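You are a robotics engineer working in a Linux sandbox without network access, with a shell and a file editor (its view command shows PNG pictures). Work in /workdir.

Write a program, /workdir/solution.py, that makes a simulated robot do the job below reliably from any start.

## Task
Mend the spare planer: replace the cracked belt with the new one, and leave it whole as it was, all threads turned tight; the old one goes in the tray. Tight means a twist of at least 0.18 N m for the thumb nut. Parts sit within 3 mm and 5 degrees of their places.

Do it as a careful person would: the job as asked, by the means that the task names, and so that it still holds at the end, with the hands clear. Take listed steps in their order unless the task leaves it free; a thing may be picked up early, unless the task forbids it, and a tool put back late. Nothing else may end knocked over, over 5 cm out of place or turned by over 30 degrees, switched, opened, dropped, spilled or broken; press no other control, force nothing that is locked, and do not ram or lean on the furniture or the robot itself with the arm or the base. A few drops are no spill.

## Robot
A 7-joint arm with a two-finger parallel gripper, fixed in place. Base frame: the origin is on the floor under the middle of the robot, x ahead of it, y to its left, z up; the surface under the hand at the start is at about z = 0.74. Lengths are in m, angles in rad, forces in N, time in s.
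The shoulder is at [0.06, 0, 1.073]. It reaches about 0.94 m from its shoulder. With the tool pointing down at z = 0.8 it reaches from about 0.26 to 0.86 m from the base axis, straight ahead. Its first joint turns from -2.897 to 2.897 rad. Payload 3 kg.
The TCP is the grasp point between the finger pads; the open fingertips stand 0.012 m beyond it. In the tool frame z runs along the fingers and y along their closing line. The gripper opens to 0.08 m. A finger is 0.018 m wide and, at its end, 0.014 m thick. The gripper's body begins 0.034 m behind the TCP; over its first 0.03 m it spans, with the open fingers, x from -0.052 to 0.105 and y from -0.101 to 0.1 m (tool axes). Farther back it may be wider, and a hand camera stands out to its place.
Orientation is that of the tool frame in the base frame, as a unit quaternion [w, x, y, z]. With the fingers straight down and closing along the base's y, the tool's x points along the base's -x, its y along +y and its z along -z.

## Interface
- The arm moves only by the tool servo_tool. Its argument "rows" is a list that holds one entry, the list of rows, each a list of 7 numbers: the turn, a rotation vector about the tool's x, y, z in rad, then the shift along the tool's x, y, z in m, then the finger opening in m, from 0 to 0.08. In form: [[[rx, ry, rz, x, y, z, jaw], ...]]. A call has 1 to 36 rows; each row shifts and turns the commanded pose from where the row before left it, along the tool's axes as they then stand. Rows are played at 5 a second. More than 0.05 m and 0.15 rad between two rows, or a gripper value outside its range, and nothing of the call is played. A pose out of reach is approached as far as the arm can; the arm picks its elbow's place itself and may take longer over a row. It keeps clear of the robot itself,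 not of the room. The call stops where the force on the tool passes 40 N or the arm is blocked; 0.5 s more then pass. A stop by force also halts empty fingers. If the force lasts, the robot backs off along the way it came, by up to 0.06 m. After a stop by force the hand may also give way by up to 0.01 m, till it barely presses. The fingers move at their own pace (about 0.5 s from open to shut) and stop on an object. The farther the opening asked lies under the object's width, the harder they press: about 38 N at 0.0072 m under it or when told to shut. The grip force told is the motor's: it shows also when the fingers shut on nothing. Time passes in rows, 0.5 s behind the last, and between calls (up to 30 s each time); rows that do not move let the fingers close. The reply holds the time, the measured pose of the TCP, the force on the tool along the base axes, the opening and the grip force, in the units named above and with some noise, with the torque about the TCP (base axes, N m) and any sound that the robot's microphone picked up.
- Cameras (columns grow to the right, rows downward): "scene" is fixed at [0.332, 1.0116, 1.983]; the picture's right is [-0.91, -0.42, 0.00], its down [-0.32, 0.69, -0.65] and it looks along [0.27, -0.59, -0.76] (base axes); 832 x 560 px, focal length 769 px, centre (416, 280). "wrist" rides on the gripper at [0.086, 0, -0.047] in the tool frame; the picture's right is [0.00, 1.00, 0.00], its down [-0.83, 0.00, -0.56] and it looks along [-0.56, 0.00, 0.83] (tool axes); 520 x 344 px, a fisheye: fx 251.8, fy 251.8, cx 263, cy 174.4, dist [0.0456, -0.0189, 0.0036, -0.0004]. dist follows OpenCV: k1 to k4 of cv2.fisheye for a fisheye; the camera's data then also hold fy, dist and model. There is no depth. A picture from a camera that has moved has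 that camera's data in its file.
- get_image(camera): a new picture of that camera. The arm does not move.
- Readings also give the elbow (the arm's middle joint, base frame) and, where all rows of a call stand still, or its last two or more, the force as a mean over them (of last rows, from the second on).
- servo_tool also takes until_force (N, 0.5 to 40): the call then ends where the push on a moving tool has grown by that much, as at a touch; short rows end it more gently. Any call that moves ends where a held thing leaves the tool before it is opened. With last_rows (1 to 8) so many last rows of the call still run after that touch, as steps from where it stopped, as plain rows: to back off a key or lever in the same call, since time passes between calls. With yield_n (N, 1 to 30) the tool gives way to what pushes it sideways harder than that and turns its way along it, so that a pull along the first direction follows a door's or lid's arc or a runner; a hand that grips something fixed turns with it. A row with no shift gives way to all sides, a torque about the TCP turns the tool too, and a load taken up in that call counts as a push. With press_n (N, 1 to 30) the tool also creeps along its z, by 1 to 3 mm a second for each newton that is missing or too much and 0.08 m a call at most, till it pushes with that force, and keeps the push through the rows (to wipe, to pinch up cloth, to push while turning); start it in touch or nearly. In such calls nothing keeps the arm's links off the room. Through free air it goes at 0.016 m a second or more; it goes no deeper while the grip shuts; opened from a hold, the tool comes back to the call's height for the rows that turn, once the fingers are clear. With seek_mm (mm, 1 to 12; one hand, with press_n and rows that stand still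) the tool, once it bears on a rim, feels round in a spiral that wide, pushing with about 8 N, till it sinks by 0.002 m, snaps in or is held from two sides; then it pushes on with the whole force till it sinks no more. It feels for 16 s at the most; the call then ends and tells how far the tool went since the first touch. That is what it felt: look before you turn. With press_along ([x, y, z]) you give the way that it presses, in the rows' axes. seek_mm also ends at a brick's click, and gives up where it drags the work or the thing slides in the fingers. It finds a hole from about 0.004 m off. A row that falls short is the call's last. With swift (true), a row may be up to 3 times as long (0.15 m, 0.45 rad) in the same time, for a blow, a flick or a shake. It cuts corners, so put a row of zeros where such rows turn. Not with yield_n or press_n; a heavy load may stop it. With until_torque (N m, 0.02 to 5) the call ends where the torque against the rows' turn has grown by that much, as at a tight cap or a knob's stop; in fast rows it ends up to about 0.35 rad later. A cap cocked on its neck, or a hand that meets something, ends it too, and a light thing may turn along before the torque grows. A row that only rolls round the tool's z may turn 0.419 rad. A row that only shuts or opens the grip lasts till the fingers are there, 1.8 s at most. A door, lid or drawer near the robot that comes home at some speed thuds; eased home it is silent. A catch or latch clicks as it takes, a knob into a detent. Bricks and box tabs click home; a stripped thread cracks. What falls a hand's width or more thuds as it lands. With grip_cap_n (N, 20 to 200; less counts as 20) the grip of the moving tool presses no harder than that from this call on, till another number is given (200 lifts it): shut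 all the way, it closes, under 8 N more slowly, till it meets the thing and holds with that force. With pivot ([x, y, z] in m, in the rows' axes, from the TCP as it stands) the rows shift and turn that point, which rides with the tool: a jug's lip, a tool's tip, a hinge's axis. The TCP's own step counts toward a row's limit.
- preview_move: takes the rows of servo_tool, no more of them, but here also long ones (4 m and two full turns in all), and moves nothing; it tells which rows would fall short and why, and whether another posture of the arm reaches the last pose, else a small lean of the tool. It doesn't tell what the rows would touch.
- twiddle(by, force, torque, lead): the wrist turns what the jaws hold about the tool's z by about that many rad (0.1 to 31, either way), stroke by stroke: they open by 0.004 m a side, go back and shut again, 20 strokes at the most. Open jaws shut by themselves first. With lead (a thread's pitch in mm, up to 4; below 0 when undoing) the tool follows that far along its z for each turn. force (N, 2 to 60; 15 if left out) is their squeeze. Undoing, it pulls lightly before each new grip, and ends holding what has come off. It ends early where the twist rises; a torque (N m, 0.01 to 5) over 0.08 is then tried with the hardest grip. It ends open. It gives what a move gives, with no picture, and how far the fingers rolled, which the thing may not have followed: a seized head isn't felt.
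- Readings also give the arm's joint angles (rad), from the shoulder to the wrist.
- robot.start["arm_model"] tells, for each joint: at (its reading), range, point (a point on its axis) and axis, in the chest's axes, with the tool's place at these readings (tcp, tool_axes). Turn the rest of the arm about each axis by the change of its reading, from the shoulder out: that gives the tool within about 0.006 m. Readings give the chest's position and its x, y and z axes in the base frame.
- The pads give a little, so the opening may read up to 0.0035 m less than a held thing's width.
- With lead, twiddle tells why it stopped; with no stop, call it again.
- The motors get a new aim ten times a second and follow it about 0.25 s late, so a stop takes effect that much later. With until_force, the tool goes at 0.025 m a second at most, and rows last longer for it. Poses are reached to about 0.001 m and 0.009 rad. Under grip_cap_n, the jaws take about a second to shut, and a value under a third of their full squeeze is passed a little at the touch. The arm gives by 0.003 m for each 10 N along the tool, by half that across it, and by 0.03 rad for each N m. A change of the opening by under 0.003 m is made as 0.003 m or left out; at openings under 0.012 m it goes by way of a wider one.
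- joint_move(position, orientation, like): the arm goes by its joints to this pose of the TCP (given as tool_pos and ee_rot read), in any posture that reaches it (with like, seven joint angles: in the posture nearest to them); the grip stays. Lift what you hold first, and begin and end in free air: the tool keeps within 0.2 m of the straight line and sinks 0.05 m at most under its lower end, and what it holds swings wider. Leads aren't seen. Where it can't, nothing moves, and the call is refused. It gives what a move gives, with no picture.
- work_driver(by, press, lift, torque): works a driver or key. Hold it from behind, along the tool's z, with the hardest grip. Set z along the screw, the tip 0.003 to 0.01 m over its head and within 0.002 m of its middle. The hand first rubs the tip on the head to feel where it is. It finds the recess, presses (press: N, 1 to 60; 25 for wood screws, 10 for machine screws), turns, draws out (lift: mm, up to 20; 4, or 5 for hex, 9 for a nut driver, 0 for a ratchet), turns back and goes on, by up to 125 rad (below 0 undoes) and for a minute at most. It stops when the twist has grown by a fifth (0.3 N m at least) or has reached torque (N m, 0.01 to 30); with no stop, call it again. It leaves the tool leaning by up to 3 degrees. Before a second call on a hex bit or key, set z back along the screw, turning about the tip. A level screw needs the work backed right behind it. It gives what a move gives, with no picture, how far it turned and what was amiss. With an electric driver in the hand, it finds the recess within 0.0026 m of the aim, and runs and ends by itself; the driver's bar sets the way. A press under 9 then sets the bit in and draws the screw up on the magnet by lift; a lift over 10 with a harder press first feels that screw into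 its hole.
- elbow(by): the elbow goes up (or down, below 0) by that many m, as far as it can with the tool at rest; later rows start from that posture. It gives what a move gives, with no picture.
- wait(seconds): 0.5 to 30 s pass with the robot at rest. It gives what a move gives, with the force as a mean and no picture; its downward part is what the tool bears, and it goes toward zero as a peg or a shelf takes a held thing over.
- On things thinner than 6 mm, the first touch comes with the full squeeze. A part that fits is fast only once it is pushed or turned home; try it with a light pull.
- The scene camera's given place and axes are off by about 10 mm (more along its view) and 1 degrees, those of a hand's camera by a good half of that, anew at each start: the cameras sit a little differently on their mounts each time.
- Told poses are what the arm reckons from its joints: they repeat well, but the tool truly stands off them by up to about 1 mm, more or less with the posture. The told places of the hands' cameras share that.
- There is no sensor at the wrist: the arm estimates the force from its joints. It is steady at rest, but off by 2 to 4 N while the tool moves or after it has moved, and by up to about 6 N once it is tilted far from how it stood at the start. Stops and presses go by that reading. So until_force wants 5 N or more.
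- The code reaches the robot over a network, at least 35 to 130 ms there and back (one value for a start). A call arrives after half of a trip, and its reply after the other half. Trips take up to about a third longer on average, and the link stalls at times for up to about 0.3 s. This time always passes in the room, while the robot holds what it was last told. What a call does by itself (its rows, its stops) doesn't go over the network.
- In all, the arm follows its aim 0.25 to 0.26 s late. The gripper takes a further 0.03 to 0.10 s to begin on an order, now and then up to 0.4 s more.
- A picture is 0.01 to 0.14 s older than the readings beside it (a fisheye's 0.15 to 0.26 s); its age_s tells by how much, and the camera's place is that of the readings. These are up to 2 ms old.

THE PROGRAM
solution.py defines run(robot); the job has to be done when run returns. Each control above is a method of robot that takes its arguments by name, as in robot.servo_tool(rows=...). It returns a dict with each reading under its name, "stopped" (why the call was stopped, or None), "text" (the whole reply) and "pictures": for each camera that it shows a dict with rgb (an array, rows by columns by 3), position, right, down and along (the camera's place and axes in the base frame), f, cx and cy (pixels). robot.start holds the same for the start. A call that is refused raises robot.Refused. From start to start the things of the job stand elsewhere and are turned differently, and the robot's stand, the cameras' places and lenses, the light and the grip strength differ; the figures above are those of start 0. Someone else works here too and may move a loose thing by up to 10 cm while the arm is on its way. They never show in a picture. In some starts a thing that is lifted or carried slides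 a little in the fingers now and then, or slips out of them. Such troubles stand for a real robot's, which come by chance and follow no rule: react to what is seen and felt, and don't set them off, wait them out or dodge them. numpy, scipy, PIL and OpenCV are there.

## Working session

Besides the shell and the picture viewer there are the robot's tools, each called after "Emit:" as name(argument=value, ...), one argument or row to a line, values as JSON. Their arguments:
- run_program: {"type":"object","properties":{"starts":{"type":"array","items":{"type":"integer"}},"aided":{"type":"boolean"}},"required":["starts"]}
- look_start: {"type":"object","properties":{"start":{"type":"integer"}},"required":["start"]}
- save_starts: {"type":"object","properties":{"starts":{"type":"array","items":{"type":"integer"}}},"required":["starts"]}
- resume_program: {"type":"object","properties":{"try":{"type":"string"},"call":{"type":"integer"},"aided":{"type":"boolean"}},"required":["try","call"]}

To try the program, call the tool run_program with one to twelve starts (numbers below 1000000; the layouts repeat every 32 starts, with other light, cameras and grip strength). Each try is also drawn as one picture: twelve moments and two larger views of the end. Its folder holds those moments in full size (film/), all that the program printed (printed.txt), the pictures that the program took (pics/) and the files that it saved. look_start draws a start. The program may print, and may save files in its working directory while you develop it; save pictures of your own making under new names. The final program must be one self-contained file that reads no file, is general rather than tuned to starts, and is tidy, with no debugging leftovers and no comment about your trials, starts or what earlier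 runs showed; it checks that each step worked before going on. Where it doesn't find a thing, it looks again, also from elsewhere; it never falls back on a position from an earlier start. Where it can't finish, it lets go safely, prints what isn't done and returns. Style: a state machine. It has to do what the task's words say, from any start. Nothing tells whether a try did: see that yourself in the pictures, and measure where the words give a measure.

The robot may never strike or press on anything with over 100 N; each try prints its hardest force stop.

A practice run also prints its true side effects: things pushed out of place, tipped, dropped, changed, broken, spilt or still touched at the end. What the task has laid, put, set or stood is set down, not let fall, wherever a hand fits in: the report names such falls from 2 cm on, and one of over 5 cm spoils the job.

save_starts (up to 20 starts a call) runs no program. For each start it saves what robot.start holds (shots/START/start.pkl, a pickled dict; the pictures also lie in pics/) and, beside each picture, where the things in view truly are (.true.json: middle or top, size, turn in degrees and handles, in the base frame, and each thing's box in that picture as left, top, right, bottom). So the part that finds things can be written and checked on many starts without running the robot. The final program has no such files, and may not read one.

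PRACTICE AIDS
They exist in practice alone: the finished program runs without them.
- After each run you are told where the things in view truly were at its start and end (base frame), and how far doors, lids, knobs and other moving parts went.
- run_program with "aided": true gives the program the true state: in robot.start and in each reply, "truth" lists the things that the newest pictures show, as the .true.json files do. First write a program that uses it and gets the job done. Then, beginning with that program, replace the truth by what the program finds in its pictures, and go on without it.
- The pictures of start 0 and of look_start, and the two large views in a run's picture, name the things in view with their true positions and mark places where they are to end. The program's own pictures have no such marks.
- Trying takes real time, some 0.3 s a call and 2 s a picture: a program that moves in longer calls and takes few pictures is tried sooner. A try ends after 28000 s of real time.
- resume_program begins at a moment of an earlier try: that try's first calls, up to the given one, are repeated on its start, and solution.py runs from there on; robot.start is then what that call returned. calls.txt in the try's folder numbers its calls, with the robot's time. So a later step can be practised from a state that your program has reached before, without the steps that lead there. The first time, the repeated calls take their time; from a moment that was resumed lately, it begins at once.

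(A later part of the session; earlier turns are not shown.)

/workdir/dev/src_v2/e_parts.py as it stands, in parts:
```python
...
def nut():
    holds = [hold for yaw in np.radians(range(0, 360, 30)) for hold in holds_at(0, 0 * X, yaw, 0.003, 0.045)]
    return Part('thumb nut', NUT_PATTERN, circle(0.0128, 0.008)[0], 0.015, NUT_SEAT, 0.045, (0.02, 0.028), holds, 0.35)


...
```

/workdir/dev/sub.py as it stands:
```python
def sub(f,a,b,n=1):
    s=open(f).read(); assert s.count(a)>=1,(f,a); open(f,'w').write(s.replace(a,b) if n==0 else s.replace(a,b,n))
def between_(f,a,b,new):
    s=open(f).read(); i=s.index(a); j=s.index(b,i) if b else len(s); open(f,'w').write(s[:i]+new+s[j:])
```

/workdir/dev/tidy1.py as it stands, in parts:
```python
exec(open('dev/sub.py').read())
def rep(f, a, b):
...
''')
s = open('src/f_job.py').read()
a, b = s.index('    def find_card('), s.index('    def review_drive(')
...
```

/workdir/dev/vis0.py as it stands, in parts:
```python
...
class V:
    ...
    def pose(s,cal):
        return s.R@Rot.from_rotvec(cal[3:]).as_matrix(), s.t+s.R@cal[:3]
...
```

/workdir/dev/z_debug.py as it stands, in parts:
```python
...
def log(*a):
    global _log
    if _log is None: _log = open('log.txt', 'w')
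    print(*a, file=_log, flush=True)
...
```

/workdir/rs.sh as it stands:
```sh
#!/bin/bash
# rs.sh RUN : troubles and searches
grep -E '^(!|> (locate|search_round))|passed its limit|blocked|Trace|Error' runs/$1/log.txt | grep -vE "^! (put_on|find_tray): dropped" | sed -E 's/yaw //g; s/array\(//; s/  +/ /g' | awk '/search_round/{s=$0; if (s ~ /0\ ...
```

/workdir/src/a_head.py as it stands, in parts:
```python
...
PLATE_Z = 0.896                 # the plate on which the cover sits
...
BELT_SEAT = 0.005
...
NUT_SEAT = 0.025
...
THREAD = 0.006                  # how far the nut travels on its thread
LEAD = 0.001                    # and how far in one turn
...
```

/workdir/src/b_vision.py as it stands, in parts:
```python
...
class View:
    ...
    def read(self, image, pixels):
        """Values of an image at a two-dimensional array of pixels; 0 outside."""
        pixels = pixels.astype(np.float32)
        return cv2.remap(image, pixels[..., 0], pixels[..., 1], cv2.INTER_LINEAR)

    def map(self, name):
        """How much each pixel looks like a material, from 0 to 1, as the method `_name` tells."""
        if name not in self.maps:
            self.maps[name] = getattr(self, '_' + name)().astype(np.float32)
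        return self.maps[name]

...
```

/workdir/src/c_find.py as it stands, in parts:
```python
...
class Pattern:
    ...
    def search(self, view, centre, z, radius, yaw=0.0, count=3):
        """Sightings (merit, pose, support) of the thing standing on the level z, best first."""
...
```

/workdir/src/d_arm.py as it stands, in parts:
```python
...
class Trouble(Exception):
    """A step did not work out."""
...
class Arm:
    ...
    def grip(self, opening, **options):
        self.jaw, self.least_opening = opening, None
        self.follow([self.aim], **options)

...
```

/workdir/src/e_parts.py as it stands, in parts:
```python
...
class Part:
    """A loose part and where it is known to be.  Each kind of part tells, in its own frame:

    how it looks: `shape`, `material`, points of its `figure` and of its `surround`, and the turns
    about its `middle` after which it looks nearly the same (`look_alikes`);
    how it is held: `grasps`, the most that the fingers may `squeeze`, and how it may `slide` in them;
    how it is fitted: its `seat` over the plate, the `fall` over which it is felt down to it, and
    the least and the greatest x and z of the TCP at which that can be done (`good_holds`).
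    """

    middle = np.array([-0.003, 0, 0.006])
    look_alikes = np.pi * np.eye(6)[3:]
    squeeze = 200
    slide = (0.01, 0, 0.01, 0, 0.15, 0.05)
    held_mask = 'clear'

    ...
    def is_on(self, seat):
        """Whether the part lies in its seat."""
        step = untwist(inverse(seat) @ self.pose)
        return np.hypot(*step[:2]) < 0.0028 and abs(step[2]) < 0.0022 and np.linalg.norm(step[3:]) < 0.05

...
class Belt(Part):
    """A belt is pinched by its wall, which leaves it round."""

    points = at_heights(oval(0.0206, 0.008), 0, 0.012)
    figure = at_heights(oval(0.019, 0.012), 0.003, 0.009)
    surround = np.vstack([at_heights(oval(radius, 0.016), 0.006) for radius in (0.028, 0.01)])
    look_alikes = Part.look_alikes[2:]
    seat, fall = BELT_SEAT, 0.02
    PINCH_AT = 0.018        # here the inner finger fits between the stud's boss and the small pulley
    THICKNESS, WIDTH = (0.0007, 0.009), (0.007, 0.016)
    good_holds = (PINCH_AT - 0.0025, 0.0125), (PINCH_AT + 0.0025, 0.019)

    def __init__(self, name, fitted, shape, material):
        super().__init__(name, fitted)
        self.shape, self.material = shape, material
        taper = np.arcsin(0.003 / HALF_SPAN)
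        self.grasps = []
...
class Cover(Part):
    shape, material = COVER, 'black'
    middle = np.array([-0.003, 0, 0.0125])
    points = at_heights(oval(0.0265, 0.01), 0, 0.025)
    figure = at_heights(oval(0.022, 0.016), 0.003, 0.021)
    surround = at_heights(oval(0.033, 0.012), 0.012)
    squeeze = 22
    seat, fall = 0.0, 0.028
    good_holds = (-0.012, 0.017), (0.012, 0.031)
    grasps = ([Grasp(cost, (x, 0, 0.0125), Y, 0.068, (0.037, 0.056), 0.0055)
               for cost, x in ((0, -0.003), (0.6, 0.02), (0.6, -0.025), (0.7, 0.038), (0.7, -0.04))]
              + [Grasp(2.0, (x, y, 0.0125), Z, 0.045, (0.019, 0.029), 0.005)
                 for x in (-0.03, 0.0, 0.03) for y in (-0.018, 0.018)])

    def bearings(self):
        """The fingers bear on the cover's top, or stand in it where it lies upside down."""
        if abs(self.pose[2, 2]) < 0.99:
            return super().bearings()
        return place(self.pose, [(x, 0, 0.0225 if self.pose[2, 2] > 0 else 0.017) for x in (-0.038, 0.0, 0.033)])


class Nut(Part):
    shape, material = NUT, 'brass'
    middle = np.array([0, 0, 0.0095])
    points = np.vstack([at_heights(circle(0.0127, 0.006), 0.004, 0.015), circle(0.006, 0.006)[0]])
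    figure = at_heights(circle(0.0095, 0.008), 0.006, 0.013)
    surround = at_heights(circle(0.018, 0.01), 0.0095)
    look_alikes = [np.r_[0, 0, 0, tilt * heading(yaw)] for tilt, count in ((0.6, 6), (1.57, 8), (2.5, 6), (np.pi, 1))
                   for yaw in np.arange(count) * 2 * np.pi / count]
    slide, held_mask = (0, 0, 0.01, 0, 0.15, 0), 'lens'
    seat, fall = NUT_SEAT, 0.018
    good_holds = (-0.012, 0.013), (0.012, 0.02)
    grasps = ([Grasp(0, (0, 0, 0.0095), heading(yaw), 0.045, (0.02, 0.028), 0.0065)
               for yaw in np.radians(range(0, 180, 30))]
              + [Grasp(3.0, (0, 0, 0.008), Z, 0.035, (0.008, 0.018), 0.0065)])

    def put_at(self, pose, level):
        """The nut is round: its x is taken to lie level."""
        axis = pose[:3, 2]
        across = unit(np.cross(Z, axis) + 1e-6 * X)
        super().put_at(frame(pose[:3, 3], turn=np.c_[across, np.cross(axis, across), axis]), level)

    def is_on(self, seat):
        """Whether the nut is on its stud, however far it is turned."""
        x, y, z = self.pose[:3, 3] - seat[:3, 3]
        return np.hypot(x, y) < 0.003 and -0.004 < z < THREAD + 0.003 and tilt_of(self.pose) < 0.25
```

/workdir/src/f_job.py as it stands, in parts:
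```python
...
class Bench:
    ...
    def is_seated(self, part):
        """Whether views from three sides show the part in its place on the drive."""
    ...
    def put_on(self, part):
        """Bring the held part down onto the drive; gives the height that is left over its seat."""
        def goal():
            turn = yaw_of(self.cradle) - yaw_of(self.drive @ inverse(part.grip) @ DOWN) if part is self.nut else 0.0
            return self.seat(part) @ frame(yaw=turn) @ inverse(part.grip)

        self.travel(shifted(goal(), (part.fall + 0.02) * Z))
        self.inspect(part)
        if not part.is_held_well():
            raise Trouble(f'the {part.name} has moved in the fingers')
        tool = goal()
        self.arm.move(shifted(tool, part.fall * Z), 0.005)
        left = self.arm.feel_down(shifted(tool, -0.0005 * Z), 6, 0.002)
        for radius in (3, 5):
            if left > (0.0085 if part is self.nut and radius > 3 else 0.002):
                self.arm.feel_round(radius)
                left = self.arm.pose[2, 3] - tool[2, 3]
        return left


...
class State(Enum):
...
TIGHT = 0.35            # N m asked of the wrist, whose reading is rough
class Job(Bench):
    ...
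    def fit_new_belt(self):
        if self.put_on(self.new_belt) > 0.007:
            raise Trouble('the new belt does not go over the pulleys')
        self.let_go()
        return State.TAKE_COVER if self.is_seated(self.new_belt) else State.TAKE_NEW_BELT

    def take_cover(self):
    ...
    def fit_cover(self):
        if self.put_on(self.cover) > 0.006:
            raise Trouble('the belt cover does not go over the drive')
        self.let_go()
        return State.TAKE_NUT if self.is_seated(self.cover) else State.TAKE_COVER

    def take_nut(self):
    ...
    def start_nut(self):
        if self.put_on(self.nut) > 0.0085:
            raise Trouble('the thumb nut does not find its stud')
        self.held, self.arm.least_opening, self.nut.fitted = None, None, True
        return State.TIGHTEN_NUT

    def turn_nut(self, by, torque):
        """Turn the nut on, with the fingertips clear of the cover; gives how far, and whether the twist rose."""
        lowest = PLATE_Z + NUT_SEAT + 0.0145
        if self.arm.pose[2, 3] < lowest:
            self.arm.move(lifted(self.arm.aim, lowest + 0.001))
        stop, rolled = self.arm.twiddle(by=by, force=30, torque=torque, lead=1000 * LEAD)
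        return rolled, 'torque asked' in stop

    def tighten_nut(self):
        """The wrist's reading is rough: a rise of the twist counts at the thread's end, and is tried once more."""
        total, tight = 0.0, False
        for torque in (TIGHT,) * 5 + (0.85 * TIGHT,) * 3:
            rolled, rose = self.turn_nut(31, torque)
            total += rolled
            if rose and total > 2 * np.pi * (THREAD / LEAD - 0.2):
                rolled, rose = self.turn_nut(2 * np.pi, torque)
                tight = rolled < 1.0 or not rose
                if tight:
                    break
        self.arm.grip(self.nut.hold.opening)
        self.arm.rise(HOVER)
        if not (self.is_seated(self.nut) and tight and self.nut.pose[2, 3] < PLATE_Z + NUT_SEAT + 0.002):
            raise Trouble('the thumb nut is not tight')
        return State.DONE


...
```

Emit:
run_program(
  starts=[35,36,37,38,39,40,41,42,43,44,45,46],
  aided=true,
)

```text
start 35: the program ran to its end; ended at 694 s after 235 calls; force stops 0; side effects: none; picture: runs/032_start35/film.png
truly, at the start (base frame, m): belt middle [0.827, 0.174, 0.746], turned -18.0 degrees; belt cover middle [0.744, -0.07, 0.908], turned -76.0 degrees; thumb nut middle [0.743, -0.067, 0.928], turned -90.0 degrees; service scrap top [0.768, -0.36, 0.744], turned -88.0 degrees
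truly, at the end (base frame, m): belt cover middle [0.743, -0.07, 0.908], turned -75.0 degrees; thumb nut middle [0.743, -0.067, 0.928], turned 123.0 degrees; cracked belt middle [0.751, -0.38, 0.75], turned 3.0 degrees; service scrap top [0.769, -0.36, 0.744], turned -88.0 degrees; spare planer middle [0.792, -0.085, 0.846], turned -90.0 degrees
The planer has its new belt.

start 36: the program ran to its end; ended at 781 s after 262 calls; force stops 0; side effects: none; picture: runs/032_start36/film.png
truly, at the start (base frame, m): belt middle [0.51, 0.622, 0.746], turned -150.0 degrees; belt cover middle [0.646, 0.476, 0.908], turned -31.0 degrees; thumb nut middle [0.644, 0.478, 0.928], turned -45.0 degrees; service scrap top [0.868, 0.288, 0.744], turned -43.0 degrees
truly, at the end (base frame, m): belt cover middle [0.646, 0.476, 0.908], turned -31.0 degrees; thumb nut middle [0.643, 0.477, 0.928], turned 163.0 degrees; cracked belt middle [0.854, 0.276, 0.75], turned 92.0 degrees; service scrap top [0.867, 0.288, 0.744], turned -43.0 degrees; spare planer middle [0.69, 0.5, 0.846], turned -45.0 degrees
The planer has its new belt.

start 37: the program ran to its end; ended at 885 s after 336 calls; force stops 0; side effects: none; picture: runs/032_start37/film.png
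truly, at the start (base frame, m): belt middle [0.409, 0.642, 0.746], turned -72.0 degrees; belt cover middle [0.576, 0.476, 0.908], turned -31.0 degrees; thumb nut middle [0.573, 0.478, 0.928], turned -45.0 degrees; service scrap top [0.798, 0.288, 0.744], turned -43.0 degrees
truly, at the end (base frame, m): belt cover middle [0.576, 0.475, 0.908], turned -31.0 degrees; thumb nut middle [0.573, 0.477, 0.928], turned 166.0 degrees; cracked belt middle [0.809, 0.268, 0.75], turned 46.0 degrees; service scrap top [0.798, 0.289, 0.744], turned -43.0 degrees; spare planer middle [0.62, 0.499, 0.846], turned -45.0 degrees
Trouble in "put the belt cover back": the belt cover has moved in the fingers
The planer has its new belt.

start 38: the program ran to its end; ended at 1135 s after 433 calls; force stops 0; side effects: none; picture: runs/032_start38/film.png
truly, at the start (base frame, m): belt middle [0.781, 0.205, 0.746], turned 125.0 degrees; belt cover middle [0.794, -0.02, 0.908], turned -76.0 degrees; thumb nut middle [0.793, -0.017, 0.928], turned -90.0 degrees; service scrap top [0.818, -0.31, 0.744], turned -88.0 degrees
truly, at the end (base frame, m): belt cover middle [0.793, -0.021, 0.908], turned -76.0 degrees; thumb nut middle [0.792, -0.018, 0.928], turned -54.0 degrees; cracked belt middle [0.802, -0.32, 0.75], turned 30.0 degrees; service scrap top [0.818, -0.31, 0.744], turned -88.0 degrees; spare planer middle [0.841, -0.035, 0.846], turned -90.0 degrees
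Trouble in "put the new belt on the pulleys": the new belt has moved in the fingers
Trouble in "take the belt cover": the part has slipped out of the fingers
Trouble in "put the thumb nut on its stud": the part has slipped out of the fingers
The planer has its new belt.

start 39: the program ran to its end; ended at 886 s after 303 calls; force stops 0; side effects: none; picture: runs/032_start39/film.png
truly, at the start (base frame, m): belt middle [0.717, 0.323, 0.746], turned -10.0 degrees; belt cover middle [0.744, -0.02, 0.908], turned -76.0 degrees; thumb nut middle [0.743, -0.017, 0.928], turned -90.0 degrees; service scrap top [0.768, -0.31, 0.744], turned -88.0 degrees
truly, at the end (base frame, m): belt cover middle [0.743, -0.02, 0.908], turned -76.0 degrees; thumb nut middle [0.742, -0.017, 0.928], turned 117.0 degrees; cracked belt middle [0.77, -0.329, 0.75], turned 3.0 degrees; service scrap top [0.768, -0.31, 0.744], turned -88.0 degrees; spare planer middle [0.791, -0.034, 0.846], turned -90.0 degrees
Trouble in "lay the belt cover aside": the part has slipped out of the fingers
Trouble in "put the new belt on the pulleys": the part has slipped out of the fingers
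Trouble in "put the belt cover back": the belt cover has moved in the fingers
The planer has its new belt.

start 40: the program ran to its end; ended at 794 s after 259 calls; force stops 0; side effects: none; picture: runs/032_start40/film.png
truly, at the start (base frame, m): belt middle [0.77, 0.27, 0.746], turned 111.0 degrees; belt cover middle [0.694, -0.02, 0.908], turned -76.0 degrees; thumb nut middle [0.693, -0.017, 0.928], turned -90.0 degrees; service scrap top [0.718, -0.31, 0.744], turned -88.0 degrees
truly, at the end (base frame, m): belt cover middle [0.693, -0.021, 0.908], turned -75.0 degrees; thumb nut middle [0.693, -0.018, 0.928], turned -146.0 degrees; cracked belt middle [0.721, -0.33, 0.75], turned 1.0 degrees; service scrap top [0.718, -0.31, 0.744], turned -88.0 degrees; spare planer middle [0.742, -0.035, 0.846], turned -90.0 degrees
The planer has its new belt.

start 41: the program ran to its end; ended at 715 s after 236 calls; force stops 0; side effects: none; picture: runs/032_start41/film.png
truly, at the start (base frame, m): belt middle [0.728, -0.329, 0.746], turned 66.0 degrees; belt cover middle [0.547, -0.575, 0.908], turned -121.0 degrees; thumb nut middle [0.549, -0.573, 0.928], turned -135.0 degrees; service scrap top [0.36, -0.797, 0.744], turned -133.0 degrees
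truly, at the end (base frame, m): belt cover middle [0.546, -0.575, 0.908], turned -120.0 degrees; thumb nut middle [0.548, -0.573, 0.928], turned -103.0 degrees; cracked belt middle [0.348, -0.785, 0.75], turned 1.0 degrees; service scrap top [0.359, -0.797, 0.744], turned -133.0 degrees; spare planer middle [0.571, -0.62, 0.846], turned -135.0 degrees
The planer has its new belt.

start 42: the program ran to its end; ended at 779 s after 262 calls; force stops 0; side effects: none; picture: runs/032_start42/film.png
truly, at the start (base frame, m): belt middle [0.813, 0.198, 0.746], turned -45.0 degrees; belt cover middle [0.744, -0.02, 0.908], turned -76.0 degrees; thumb nut middle [0.743, -0.017, 0.928], turned -90.0 degrees; service scrap top [0.768, -0.31, 0.744], turned -88.0 degrees; spare planer middle [0.792, -0.035, 0.846], turned -90.0 degrees
truly, at the end (base frame, m): belt cover middle [0.744, -0.021, 0.908], turned -75.0 degrees; thumb nut middle [0.744, -0.018, 0.928], turned 121.0 degrees; cracked belt middle [0.762, -0.331, 0.75], turned 1.0 degrees; service scrap top [0.768, -0.31, 0.744], turned -88.0 degrees; spare planer middle [0.793, -0.035, 0.846], turned -90.0 degrees
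The planer has its new belt.

start 43: the program ran to its end; ended at 687 s after 234 calls; force stops 0; side effects: none; picture: runs/032_start43/film.png
truly, at the start (base frame, m): belt middle [0.71, 0.247, 0.746], turned -175.0 degrees; belt cover middle [0.744, -0.07, 0.908], turned -76.0 degrees; thumb nut middle [0.743, -0.067, 0.928], turned -90.0 degrees; service scrap top [0.768, -0.36, 0.744], turned -88.0 degrees
truly, at the end (base frame, m): belt cover middle [0.744, -0.07, 0.908], turned -76.0 degrees; thumb nut middle [0.743, -0.067, 0.928], turned 121.0 degrees; cracked belt middle [0.76, -0.381, 0.75], turned 1.0 degrees; service scrap top [0.768, -0.36, 0.744], turned -88.0 degrees; spare planer middle [0.792, -0.085, 0.846], turned -90.0 degrees
The planer has its new belt.

start 44: the program ran to its end; ended at 661 s after 233 calls; force stops 0; side effects: none; picture: runs/032_start44/film.png
truly, at the start (base frame, m): belt middle [0.584, 0.086, 0.746], turned -30.0 degrees; belt cover middle [0.694, -0.12, 0.908], turned -76.0 degrees; thumb nut middle [0.693, -0.117, 0.928], turned -90.0 degrees; service scrap top [0.718, -0.41, 0.744], turned -88.0 degrees
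truly, at the end (base frame, m): belt cover middle [0.693, -0.12, 0.908], turned -75.0 degrees; thumb nut middle [0.692, -0.117, 0.928], turned 142.0 degrees; cracked belt middle [0.721, -0.43, 0.75], turned 1.0 degrees; service scrap top [0.718, -0.41, 0.744], turned -88.0 degrees; spare planer middle [0.741, -0.134, 0.846], turned -90.0 degrees
The planer has its new belt.

start 45: the program ran to its end; ended at 883 s after 245 calls; force stops 0; side effects: none; picture: runs/032_start45/film.png
truly, at the start (base frame, m): belt middle [0.659, 0.175, 0.746], turned 46.0 degrees; belt cover middle [0.744, -0.12, 0.908], turned -76.0 degrees; thumb nut middle [0.743, -0.117, 0.928], turned -90.0 degrees; service scrap top [0.768, -0.41, 0.744], turned -88.0 degrees
truly, at the end (base frame, m): belt cover middle [0.743, -0.12, 0.908], turned -76.0 degrees; thumb nut middle [0.743, -0.117, 0.928], turned -145.0 degrees; cracked belt middle [0.752, -0.42, 0.75], turned 30.0 degrees; service scrap top [0.769, -0.41, 0.744], turned -88.0 degrees; spare planer middle [0.792, -0.134, 0.846], turned -90.0 degrees
The planer has its new belt.

start 46: the program ran to its end; ended at 934 s after 285 calls; force stops 0; side effects: none; picture: runs/032_start46/film.png
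truly, at the start (base frame, m): belt middle [0.793, 0.273, 0.746], turned 125.0 degrees; belt cover middle [0.744, -0.02, 0.908], turned -76.0 degrees; thumb nut middle [0.743, -0.017, 0.928], turned -90.0 degrees; service scrap top [0.768, -0.31, 0.744], turned -88.0 degrees; spare planer middle [0.792, -0.035, 0.846], turned -90.0 degrees
truly, at the end (base frame, m): belt cover middle [0.743, -0.02, 0.908], turned -76.0 degrees; thumb nut middle [0.742, -0.017, 0.928], turned -78.0 degrees; cracked belt middle [0.771, -0.328, 0.75], turned 4.0 degrees; service scrap top [0.768, -0.31, 0.744], turned -88.0 degrees; spare planer middle [0.791, -0.035, 0.846], turned -90.0 degrees
The planer has its new belt.
```

```bash
cd /workdir; for s in 35 36 37 38 39 40 41 42 43 44 45 46; do echo "== $s: $(sed -n '/=== tighten_nut/,$p' runs/032_start$s/log.txt | grep twidd | sed -E "s/.*'by': ([0-9]+).*'torque': ([0-9.]{4}).*rolled: ([-0-9.]+) strokes: [0-9]+( stopped)?.*/\3\4/; s/ stopped/*/" | xargs) | $(grep -h '> is_seated' runs/032_start$s/log.txt | grep -c False) unseated | put_on $(grep -h '> put_on' runs/032_start$s/log.txt | sed -E 's/.*, ([-0-9.]+)\)/\1/' | xargs)"; done; grep -hiE "sound|heard|crack[s ][^b]|thud|click" runs/032_*/log.txt | sed -E 's/.*q3=[-0-9.]+//' | sort | uniq -c | sort -rn | head
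```

```text
== 35: 17.977 15.708 4.782* 0.017* | 0 unseated | put_on 1.2 0.2 5.6
== 36: 17.628 15.708 4.782* 6.283 | 0 unseated | put_on 0.7 -0.5 5.7
== 37: 17.453 15.708 5.236* 0.017* | 1 unseated | put_on 0.6 1.9 -0.6 6.1
== 38: 17.628 15.708 4.8* 5.585* 3.159* 6.144* 0.017* 4.084* 0.035* 0.855* | 0 unseated | put_on 1.1 0.5 6.1
== 39: 17.802 15.708 4.782* 2.443* 0.017* 3.299* 0.017* 3.91* 0.017* 0.0* | 0 unseated | put_on 1.5 0.0 5.1
== 40: 17.453 19.373 1.117* 0.017* | 0 unseated | put_on 1.5 -1.3 5.6
== 41: 17.802 15.708 4.782* 0.017* | 0 unseated | put_on 1.4 -0.9 6.5
== 42: 17.802 15.708 4.8* 2.339* 3.299* 0.017* | 0 unseated | put_on 1.1 -0.9 6.0
== 43: 17.628 16.057 4.346* 0.017* | 0 unseated | put_on 0.4 -1.4 6.0
== 44: 18.151 15.708 3.892* 0.017* | 0 unseated | put_on 1.7 1.3 6.4
== 45: 17.802 15.708 4.52* 2.688* 0.017* 3.368* 0.017* 3.142* 0.768* 2.461* 2.967* 0.017* | 0 unseated | put_on 1.8 0.2 6.2
== 46: 17.977 15.533 4.328* 3.281* 10.996 1.658* 3.299* 5.009* 0.017* | 0 unseated | put_on 1.0 0.2 6.1
      1  heard: thud stopped in row 17: the held thing left the tool; the commanded pose is now the measured one
```

```bash
cd /workdir && for s in 37 38 39 46; do echo "== $s"; ./rs.sh 032_start$s 170; done; grep -E "^(=|>|!)" runs/032_start37/log.txt | sed -n '/take_cover/,$p' | cut -c1-170 | head -50
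```

```text
== 37
> locate ('new belt', '[tilt 0.0]', False, 'TRUTH off [ 0 -1 0] tilt 0 in cradle [ 1 233 6]')
> locate ('new belt', '[tilt 0.0]', False, 'TRUTH off [ 1 -1 0] tilt 0 in cradle [-168 305 6]')
> locate ('belt cover', '[tilt 2.6]', True, 'TRUTH off [ 0 -1 0] tilt 2 in cradle [ 1 -3 171]')
! put_on: the belt cover has moved in the fingers
== 38
> locate ('new belt', '[tilt 0.0]', False, 'TRUTH off [0 0 0] tilt 0 in cradle [-11 223 6]')
> locate ('new belt', '[tilt 0.0]', False, 'TRUTH off [0 0 0] tilt 0 in cradle [-173 270 6]')
! put_on: the new belt has moved in the fingers
> locate ('belt cover', '[tilt 0.0]', False, 'TRUTH off [0 0 0] tilt 0 in cradle [-168 -131 12]')
! put_on: the part has slipped out of the fingers
> locate ('thumb nut', '[tilt 180.0]', False, 'TRUTH off [0 0 1] tilt 180 in cradle [-240 -30 7]')
> locate ('thumb nut', '[tilt 89.7]', False, 'TRUTH off [0 0 1] tilt 90 in cradle [-168 -17 12]')
> locate ('thumb nut', '[tilt 0.0]', False, 'TRUTH off [0 0 0] tilt 0 in cradle [-165 -12 7]')
== 39
> locate ('new belt', '[tilt 0.0]', False, 'TRUTH off [-1 1 0] tilt 0 in cradle [-25 340 6]')
> locate ('belt cover', '[tilt 0.0]', False, 'TRUTH off [0 1 0] tilt 0 in cradle [-164 -129 12]')
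! put_on: the part has slipped out of the fingers
> locate ('new belt', '[tilt 0.0]', False, 'TRUTH off [-1 1 0] tilt 0 in cradle [-136 153 6]')
! put_on: the belt cover has moved in the fingers
== 46
> locate ('new belt', '[tilt 0.0]', False, 'TRUTH off [-1 1 0] tilt 0 in cradle [ 50 290 6]')
> locate ('thumb nut', '[tilt 0.0]', False, 'TRUTH off [-1 1 0] tilt 0 in cradle [-93 -33 7]')
=== take_cover (call 198, cpu 21)
> choose ('[547.5 265.4 759.0 yaw 44.7 lean [ 0. -0.]]', 0.479, 5.657105692723112e-06)
> review ('belt cover', '[549.6 267.6 740.0 yaw 44.7 tilt 0.0]', 0.91, 'TRUTH off [ 1 -1  0] tilt 0 in cradle [-167 -129   12]')
=== fit_cover (call 208, cpu 21)
> inspect ('belt cover', 'tool on part', '[-2.4 0.0 19.2 yaw 360.7 lean [-0.  0.]]', 'part', '[573.6 476.8 943.9 yaw 147.9 tilt 0.3]', 0.96)
> put_on ('belt cover', 1.9)
> clings ('belt cover', False)
> is_seated ('belt cover', False, '[573.2 475.9 898.4 yaw 149.4 tilt 1.6]', '[573.2 476.4 896.0 yaw 149.0 tilt 0.0]')
=== take_cover (call 227, cpu 21)
> search_round ('belt cover', 245, array([ 0., -4.]), '[573.3 476.0 898.2 yaw 149.5 tilt 2.6]', 0.88)
> locate ('belt cover', '[573.3 476.0 898.2 yaw 149.5 tilt 2.6]', True, 'TRUTH off [ 0 -1  0] tilt 2 in cradle [  1  -3 171]')
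> choose ('[575.8 473.7 917.3 yaw 149.4 lean [2.6 0.2]]', 0.609, 0.1082913701797405)
> review_drive ('[572.9 475.2 896.0 yaw 150.4 tilt 0.0]', 0.44)
> review ('belt cover', '[572.9 475.2 896.0 yaw 150.4 tilt 0.0]', 0.44, 'TRUTH off [ 0 -1 -3] tilt 2 in cradle [  2  -2 171]')
=== fit_cover (call 255, cpu 26)
> inspect ('belt cover', 'tool on part', '[-1.4 0.0 16.9 yaw 361.0 lean [-0.   2.8]]', 'part', '[573.8 474.6 946.1 yaw 149.2 tilt 2.5]', 0.81)
! put_on: the belt cover has moved in the fingers
> choose ('[552.2 265.1 756.9 yaw 47.4 lean [-2.1  1.9]]', 0.492, '')
> inspect ('belt cover', 'tool on part', '[-2.6 0.0 18.9 yaw 359.5 lean [-0.  -0.2]]', 'part', '[552.2 266.6 778.0 yaw 48.2 tilt 3.1]', 0.73)
> choose ('[551.4 264.2 758.9 yaw 45.9 lean [ 0.1 -0.1]]', 0.481, '')
> clings ('belt cover', False)
> review ('belt cover', '[553.5 265.7 740.0 yaw 44.7 tilt 0.0]', 0.93, 'TRUTH off [ 0 -1  0] tilt 0 in cradle [-167 -129   12]')
=== take_cover (call 274, cpu 26)
> choose ('[551.4 263.6 759.0 yaw 44.7 lean [ 0. -0.]]', 0.482, 5.6578121441118645e-06)
> review ('belt cover', '[553.3 265.4 740.0 yaw 44.6 tilt 0.0]', 0.87, 'TRUTH off [ 0 -2  0] tilt 0 in cradle [-167 -129   12]')
=== fit_cover (call 284, cpu 27)
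> inspect ('belt cover', 'tool on part', '[-2.7 0.0 19.7 yaw 360.7 lean [ 0.  -0.3]]', 'part', '[573.7 475.2 943.6 yaw 149.8 tilt 0.2]', 1.0)
> put_on ('belt cover', -0.6)
> clings ('belt cover', False)
> review_drive ('[573.1 476.1 896.0 yaw 148.9 tilt 0.0]', 0.77)
> is_seated ('belt cover', True, '[573.2 476.2 896.1 yaw 148.9 tilt 0.4]', '[573.1 476.1 896.0 yaw 148.9 tilt 0.0]')
=== take_nut (call 304, cpu 27)
> choose ('[447.4 333.4 755.0 yaw 135.4 lean [ 0. -0.]]', 0.437, 5.65757667338389e-06)
> review ('thumb nut', '[447.4 333.7 740.0 yaw -74.6 tilt 0.0]', 0.94, 'TRUTH off [0 0 0] tilt 0 in cradle [-190  -12    7]')
=== start_nut (call 314, cpu 27)
> inspect ('thumb nut', 'tool on part', '[-0.0 -0.0 15.1 yaw -150.0 lean [ 0.1 -0.3]]', 'part', '[573.3 476.4 957.8 yaw -165.1 tilt 0.3]', 0.55)
> put_on ('thumb nut', 6.1)
=== tighten_nut (call 320, cpu 27)
> review_drive ('[573.8 475.6 896.0 yaw 149.1 tilt 0.0]', 0.86)
> is_seated ('thumb nut', True, '[573.7 475.5 921.0 yaw 148.9 tilt 0.0]', '[573.8 475.6 921.0 yaw 149.1 tilt 0.0]')
```

```bash
cd /workdir && python3 - <<'E'
import re,glob
for name in ('belt cover','new belt'):
    out=[]
    for f in sorted(glob.glob('runs/02[2-9]*/log.txt')+glob.glob('runs/03*/log.txt')):
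        left=None; seek=0; tz=None
        for l in open(f):
            if l.startswith('==='): seek=0
            if 'seek_mm' in l: seek+=1
            m=re.match(r"> put_on \('%s', ([-\d.]+)"%name,l)
            if m: left=float(m[1])
            m=re.search(r"\('%s', \[[-\d.]+, [-\d.]+, ([\d.]+)\], [-\d.]+, (\d+)"%('belt' if name=='new belt' else name),l)
            if m: tz=(round(float(m[1])*1e3),int(m[2]))
            m=re.match(r"> is_seated \('%s', (\w+), '\[(\S+) (\S+) (\S+) yaw (\S+) tilt (\S+)\]', '\[(\S+) (\S+) (\S+) yaw (\S+)"%name,l)
            if m:
                v=list(map(float,m.groups()[1:]))
                out.append((left,seek,m[1][0],round(v[2]-v[7],1),v[4],round(((v[0]-v[5])**2+(v[1]-v[6])**2)**.5,1),tz,f[5:-8]))
    print(name,len(out))
    out.sort(key=lambda o:-o[3])
    for o in out[:10]+out[-2:]: print('  ',o)
    print('  tilt',sorted(o[4] for o in out)[-8:]); print('  xy',sorted(o[5] for o in out)[-8:]); print('  left',sorted((o[0],o[1]) for o in out if o[0] is not None)[-16:]); print('  seeks',[(o[0],o[1],o[3]) for o in out if o[1]])
E
```

```text
belt cover 42
   (1.9, 0, 'F', 2.4, 1.6, 0.5, (911, 2), '032_start37')
   (1.9, 0, 'T', 1.9, 2.2, 0.8, (911, 2), '028_start0')
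   (-1.0, 1, 'T', 0.4, 0.2, 0.0, (908, 0), '028_start6')
   (-0.7, 1, 'T', 0.2, 0.1, 0.1, (908, 0), '022_start24')
   (0.5, 0, 'T', 0.2, 0.2, 0.0, (908, 0), '028_start5')
   (1.3, 0, 'T', 0.2, 0.1, 0.1, (908, 0), '032_start44')
   (-0.3, 1, 'T', 0.1, 0.4, 0.1, (908, 0), '022_start15')
   (-1.6, 1, 'T', 0.1, 0.5, 0.1, (908, 0), '022_start23')
   (-0.8, 1, 'T', 0.1, 0.2, 0.1, (908, 0), '027_start3')
   (-0.6, 1, 'T', 0.1, 0.6, 0.1, (908, 0), '027_start9')
   (-1.4, 1, 'T', -0.6, 0.8, 0.3, (908, 0), '026_start7')
   (-2.0, 1, 'T', -1.8, 0.2, 0.5, (908, 0), '028_start13')
  tilt [0.9, 1.0, 1.0, 1.1, 1.1, 1.6, 1.6, 2.2]
  xy [0.3, 0.3, 0.3, 0.4, 0.5, 0.5, 0.5, 0.8]
  left [(-0.3, 1), (-0.3, 1), (-0.2, 1), (0.0, 0), (-0.0, 1), (0.1, 0), (0.2, 0), (0.2, 0), (0.2, 1), (0.2, 1), (0.5, 0), (0.5, 0), (0.6, 0), (1.3, 0), (1.9, 0), (1.9, 0)]
  seeks [(-1.0, 1, 0.4), (-0.7, 1, 0.2), (-0.3, 1, 0.1), (-1.6, 1, 0.1), (-0.8, 1, 0.1), (-0.6, 1, 0.1), (-0.4, 1, 0.1), (-0.0, 1, 0.1), (-0.4, 1, 0.1), (-0.8, 1, 0.1), (-0.6, 1, 0.1), (-0.9, 1, 0.1), (0.2, 1, 0.1), (-0.6, 1, 0.0), (-0.6, 1, 0.0), (-0.6, 1, 0.0), (-1.0, 1, 0.0), (-0.5, 1, 0.0), (-1.4, 1, 0.0), (-0.3, 1, -0.1), (-0.8, 1, -0.1), (-1.5, 1, -0.1), (-1.4, 1, -0.1), (-0.2, 1, -0.1), (-1.0, 1, -0.1), (0.2, 1, -0.1), (-0.9, 1, -0.1), (-0.7, 1, -0.2), (-0.9, 1, -0.2), (-1.3, 1, -0.4), (-1.4, 1, -0.6), (-2.0, 1, -1.8)]
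new belt 42
   (1.0, 1, 'T', 1.5, 1.1, 0.3, (907, 0), '027_start3')
   (1.1, 0, 'T', 1.4, 1.0, 0.2, (907, 0), '022_start25')
   (2.0, 1, 'T', 1.1, 0.9, 0.8, (907, 0), '022_start17')
   (0.9, 0, 'T', 1.1, 0.3, 0.2, (907, 0), '022_start19')
   (1.3, 1, 'T', 1.1, 0.8, 0.1, (907, 0), '022_start23')
   (1.5, 0, 'T', 1.1, 0.7, 0.2, (907, 0), '031_start17')
   (0.5, 0, 'T', 1.1, 0.6, 0.4, (907, 0), '031_start4')
   (0.6, 0, 'T', 1.0, 0.8, 0.4, (907, 0), '022_start15')
   (1.9, 0, 'T', 1.0, 0.5, 0.5, (907, 0), '022_start18')
   (1.6, 1, 'T', 1.0, 0.7, 0.6, (907, 0), '026_start2')
   (0.6, 0, 'T', -0.3, 0.3, 0.4, (907, 0), '026_start7')
   (-0.9, 1, 'T', -1.3, 0.8, 0.3, (907, 0), '028_start13')
  tilt [0.8, 0.9, 0.9, 0.9, 0.9, 1.0, 1.0, 1.1]
  xy [0.5, 0.5, 0.6, 0.6, 0.6, 0.6, 0.8, 0.8]
  left [(1.2, 1), (1.3, 0), (1.3, 1), (1.4, 1), (1.5, 0), (1.5, 0), (1.5, 0), (1.6, 1), (1.6, 1), (1.6, 2), (1.7, 1), (1.8, 1), (1.8, 1), (1.9, 0), (1.9, 1), (2.0, 1)]
  seeks [(1.0, 1, 1.5), (2.0, 1, 1.1), (1.3, 1, 1.1), (1.6, 1, 1.0), (1.0, 1, 1.0), (1.8, 1, 1.0), (0.7, 1, 1.0), (1.4, 1, 1.0), (1.8, 1, 1.0), (1.6, 2, 0.9), (0.5, 1, 0.9), (1.6, 1, 0.8), (1.2, 1, 0.8), (0.4, 1, 0.8), (1.7, 1, 0.8), (0.3, 1, 0.6), (-1.5, 1, 0.6), (1.9, 1, 0.6), (-0.9, 1, -1.3)]
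```

```bash
cd /workdir && python3 - <<'E'
exec(open('dev/sub.py').read())
P='src/e_parts.py'; J='src/f_job.py'
sub(P,'''    how it is fitted: its `seat` over the plate, the `fall` over which it is felt down to it, and
    the least and the greatest x and z of the TCP at which that can be done (`good_holds`).''',
'''    how it is fitted: its `seat` over the plate, the `fall` over which it is felt down to it, how high over
    it it may stay (`play`), and the least and greatest x and z of the TCP for that (`good_holds`).''')
sub(P,'''        return np.hypot(*step[:2]) < 0.0028 and abs(step[2]) < 0.0022 and np.linalg.norm(step[3:]) < 0.05''',
'''        return np.hypot(*step[:2]) < 0.0028 and -0.0025 < step[2] < self.play and np.linalg.norm(step[3:]) < 0.05''')
sub(P,"    seat, fall = BELT_SEAT, 0.02\n","    seat, fall, play = BELT_SEAT, 0.02, 0.0021\n")
sub(P,"    seat, fall = 0.0, 0.028\n","    seat, fall, play = 0.0, 0.028, 0.001\n")
sub(P,"    seat, fall = NUT_SEAT, 0.018\n","    seat, fall, play = NUT_SEAT, 0.018, THREAD + 0.0025\n")
sub(P,"-0.004 < z < THREAD + 0.003 and","-0.004 < z < self.play and")
sub(J,'''        for radius in (3, 5):
            if left > (0.0085 if part is self.nut and radius > 3 else 0.002):
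''','''        for radius, too_high in ((3, min(part.play, 0.002)), (5, part.play)):
            if left > too_high:
''')
sub(J,"if self.put_on(self.nut) > 0.0085:","if self.put_on(self.nut) > self.nut.play:")
between_(J,'    def tighten_nut(self):','        self.arm.grip(self.nut.hold.opening)','''    def tighten_nut(self):
        """The wrist's reading is rough: a rise of the twist counts only at the thread's end, and is tried again."""
        total, tight = 0.0, False
        for torque in (TIGHT,) * 5 + (0.85 * TIGHT,) * 3:
            rolled, rose = self.turn_nut(31, torque)
            total += rolled
            tight = rose and total > 2 * np.pi * (THREAD / LEAD - 0.2)
            if tight:
                self.turn_nut(4 * np.pi, torque)
                break
''')
sub(J,"self.nut.pose[2, 3] < PLATE_Z + NUT_SEAT + 0.002","self.nut.pose[2, 3] < PLATE_Z + NUT_SEAT + 0.0015")
E
grep -h "is_seated ('thumb nut'" runs/02[2-9]*/log.txt runs/03*/log.txt | awk '{print $7}' | sort -g | uniq -c | xargs; tail -12 runs/028_start0/log.txt | cut -c1-260 | grep -E "pic|seated" | tail -2; sed -n '/def tighten_nut/,$p' src/f_job.py; ./build.sh dev
```

```text
1 -573.3 1 -572.5 1 -118.2 2 -117.3 1 -116.6 1 -116.5 1 -116.4 1 -115.7 1 -67.5 1 -67.4 1 -67.2 1 -66.7 1 -65.4 1 -19.0 1 -18.7 1 -18.6 1 -18.0 1 -17.9 1 -17.5 1 -17.4 1 -16.7 1 -16.6 1 -16.5 1 -16.4 1 -15.7 1 31.6 1 31.9 1 32.7 1 33.7 1 33.9 1 34.7 1 131.7 1 475.5 2 477.5 1 477.8 1 477.9 1 478.3 1 547.8 1 550.4
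  #538 pic [('belt', [0.694, 0.031, 0.907], -76.0, 0), ('belt cover', [0.694, 0.03, 0.908], -76.0, 0), ('thumb nut', [0.693, 0.033, 0.928], -135.0, 0)]
> is_seated ('thumb nut', True, '[693.7 33.7 920.5 yaw 103.9 tilt 0.0]', '[693.5 33.6 921.0 yaw 103.9 tilt 0.0]')
    def tighten_nut(self):
        """The wrist's reading is rough: a rise of the twist counts only at the thread's end, and is tried again."""
        total, tight = 0.0, False
        for torque in (TIGHT,) * 5 + (0.85 * TIGHT,) * 3:
            rolled, rose = self.turn_nut(31, torque)
            total += rolled
            tight = rose and total > 2 * np.pi * (THREAD / LEAD - 0.2)
            if tight:
                self.turn_nut(4 * np.pi, torque)
                break
        self.arm.grip(self.nut.hold.opening)
        self.arm.rise(HOVER)
        if not (self.is_seated(self.nut) and tight and self.nut.pose[2, 3] < PLATE_Z + NUT_SEAT + 0.0015):
            raise Trouble('the thumb nut is not tight')
        return State.DONE


def run(robot):
    Job(robot).run()
2063 solution.py
```

```bash
cd /workdir && grep -h "is_seated ('thumb nut'" runs/02[2-9]*/log.txt runs/03*/log.txt | awk '{print $8}' | sort -g | uniq -c | xargs; for r in 028_start13 028_start0; do echo == $r; grep -E "put_on|is_seated|review_drive|calibrate" runs/$r/log.txt | cut -c1-150; done
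```

```text
1 919.0 1 920.5 1 920.7 1 920.8 4 920.9 7 921.0 11 921.1 7 921.2 6 921.3 1 921.4 1 923.1
== 028_start13
> calibrate_camera ('[743.2 -117.2 896.0 yaw 104.3 tilt 0.0]', array([-6.9, -2.1, 19.9, -0.3,  0.1, -0.2]))
> review_drive ('[743.2 -117.1 896.0 yaw 104.3 tilt 0.0]', 0.92)
> review_drive ('[743.3 -116.4 896.0 yaw 104.2 tilt 0.0]', 0.88)
> review_drive ('[743.1 -116.2 896.0 yaw 104.2 tilt 0.0]', 0.85)
! put_on: dropped
! put_on: the part has slipped out of the fingers
> put_on ('new belt', -0.9)
> review_drive ('[742.5 -117.1 896.0 yaw 104.2 tilt 0.0]', 0.45)
> is_seated ('new belt', True, '[742.7 -117.3 899.7 yaw 103.6 tilt 0.8]', '[742.5 -117.1 901.0 yaw 104.2 tilt 0.0]')
! put_on: dropped
> put_on ('belt cover', -2.0)
> review_drive ('[742.9 -117.4 896.0 yaw 104.5 tilt 0.0]', 0.41)
> is_seated ('belt cover', True, '[743.4 -117.6 894.2 yaw 104.3 tilt 0.2]', '[742.9 -117.4 896.0 yaw 104.5 tilt 0.0]')
> put_on ('thumb nut', 4.8)
> review_drive ('[743.3 -117.2 896.0 yaw 104.1 tilt 0.0]', 0.35)
> is_seated ('thumb nut', True, '[743.9 -116.5 919.0 yaw 104.5 tilt 0.0]', '[743.3 -117.2 921.0 yaw 104.1 tilt 0.0]')
== 028_start0
> calibrate_camera ('[693.7 33.0 896.0 yaw 104.1 tilt 0.0]', array([ 0.1, -1.4, 11.4,  0.6, -0.1, -0.4]))
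> review_drive ('[693.8 33.0 896.0 yaw 104.0 tilt 0.0]', 0.87)
> review_drive ('[693.8 33.0 896.0 yaw 104.0 tilt 0.0]', 0.88)
> review_drive ('[693.7 33.7 896.0 yaw 103.9 tilt 0.0]', 0.84)
> put_on ('new belt', 0.2)
> review_drive ('[694.5 33.6 896.0 yaw 103.7 tilt 0.0]', 0.79)
> is_seated ('new belt', True, '[694.6 34.1 901.9 yaw 103.2 tilt 0.7]', '[694.5 33.6 901.0 yaw 103.7 tilt 0.0]')
> put_on ('belt cover', 1.9)
> review_drive ('[695.4 33.0 896.0 yaw 103.4 tilt 0.0]', 0.6)
> is_seated ('belt cover', True, '[694.8 33.6 897.9 yaw 103.4 tilt 2.2]', '[695.4 33.0 896.0 yaw 103.4 tilt 0.0]')
! put_on: dropped
> put_on ('thumb nut', 5.8)
> review_drive ('[693.7 33.8 896.0 yaw 103.8 tilt 0.0]', 0.67)
> is_seated ('thumb nut', True, '[693.8 33.9 923.1 yaw 103.4 tilt 0.0]', '[693.7 33.8 921.0 yaw 103.8 tilt 0.0]')
> review_drive ('[693.8 33.8 896.0 yaw 103.9 tilt 0.0]', 0.71)
! put_on: the thumb nut has moved in the fingers
> put_on ('thumb nut', 6.0)
> review_drive ('[693.5 33.6 896.0 yaw 103.9 tilt 0.0]', 0.85)
> is_seated ('thumb nut', True, '[693.7 33.7 920.5 yaw 103.9 tilt 0.0]', '[693.5 33.6 921.0 yaw 103.9 tilt 0.0]')
```

```bash
cd /workdir && python3 - <<'E'
exec(open('dev/sub.py').read())
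P='src/e_parts.py'; J='src/f_job.py'
sub(P,"0.0, 0.028, 0.001\n","0.0, 0.028, 0.0012\n")
sub(J,'''        return State.TAKE_COVER if self.is_seated(self.new_belt) else State.TAKE_NEW_BELT
''','''        if not self.is_seated(self.new_belt):
            raise Trouble('the new belt does not sit on the pulleys')
        return State.TAKE_COVER
''')
sub(J,'''        return State.TAKE_NUT if self.is_seated(self.cover) else State.TAKE_COVER
''','''        if not self.is_seated(self.cover):
            raise Trouble('the belt cover does not sit on its plate')
        return State.TAKE_NUT
''')
E
./build.sh dev
```

```text
2067 solution.py
```

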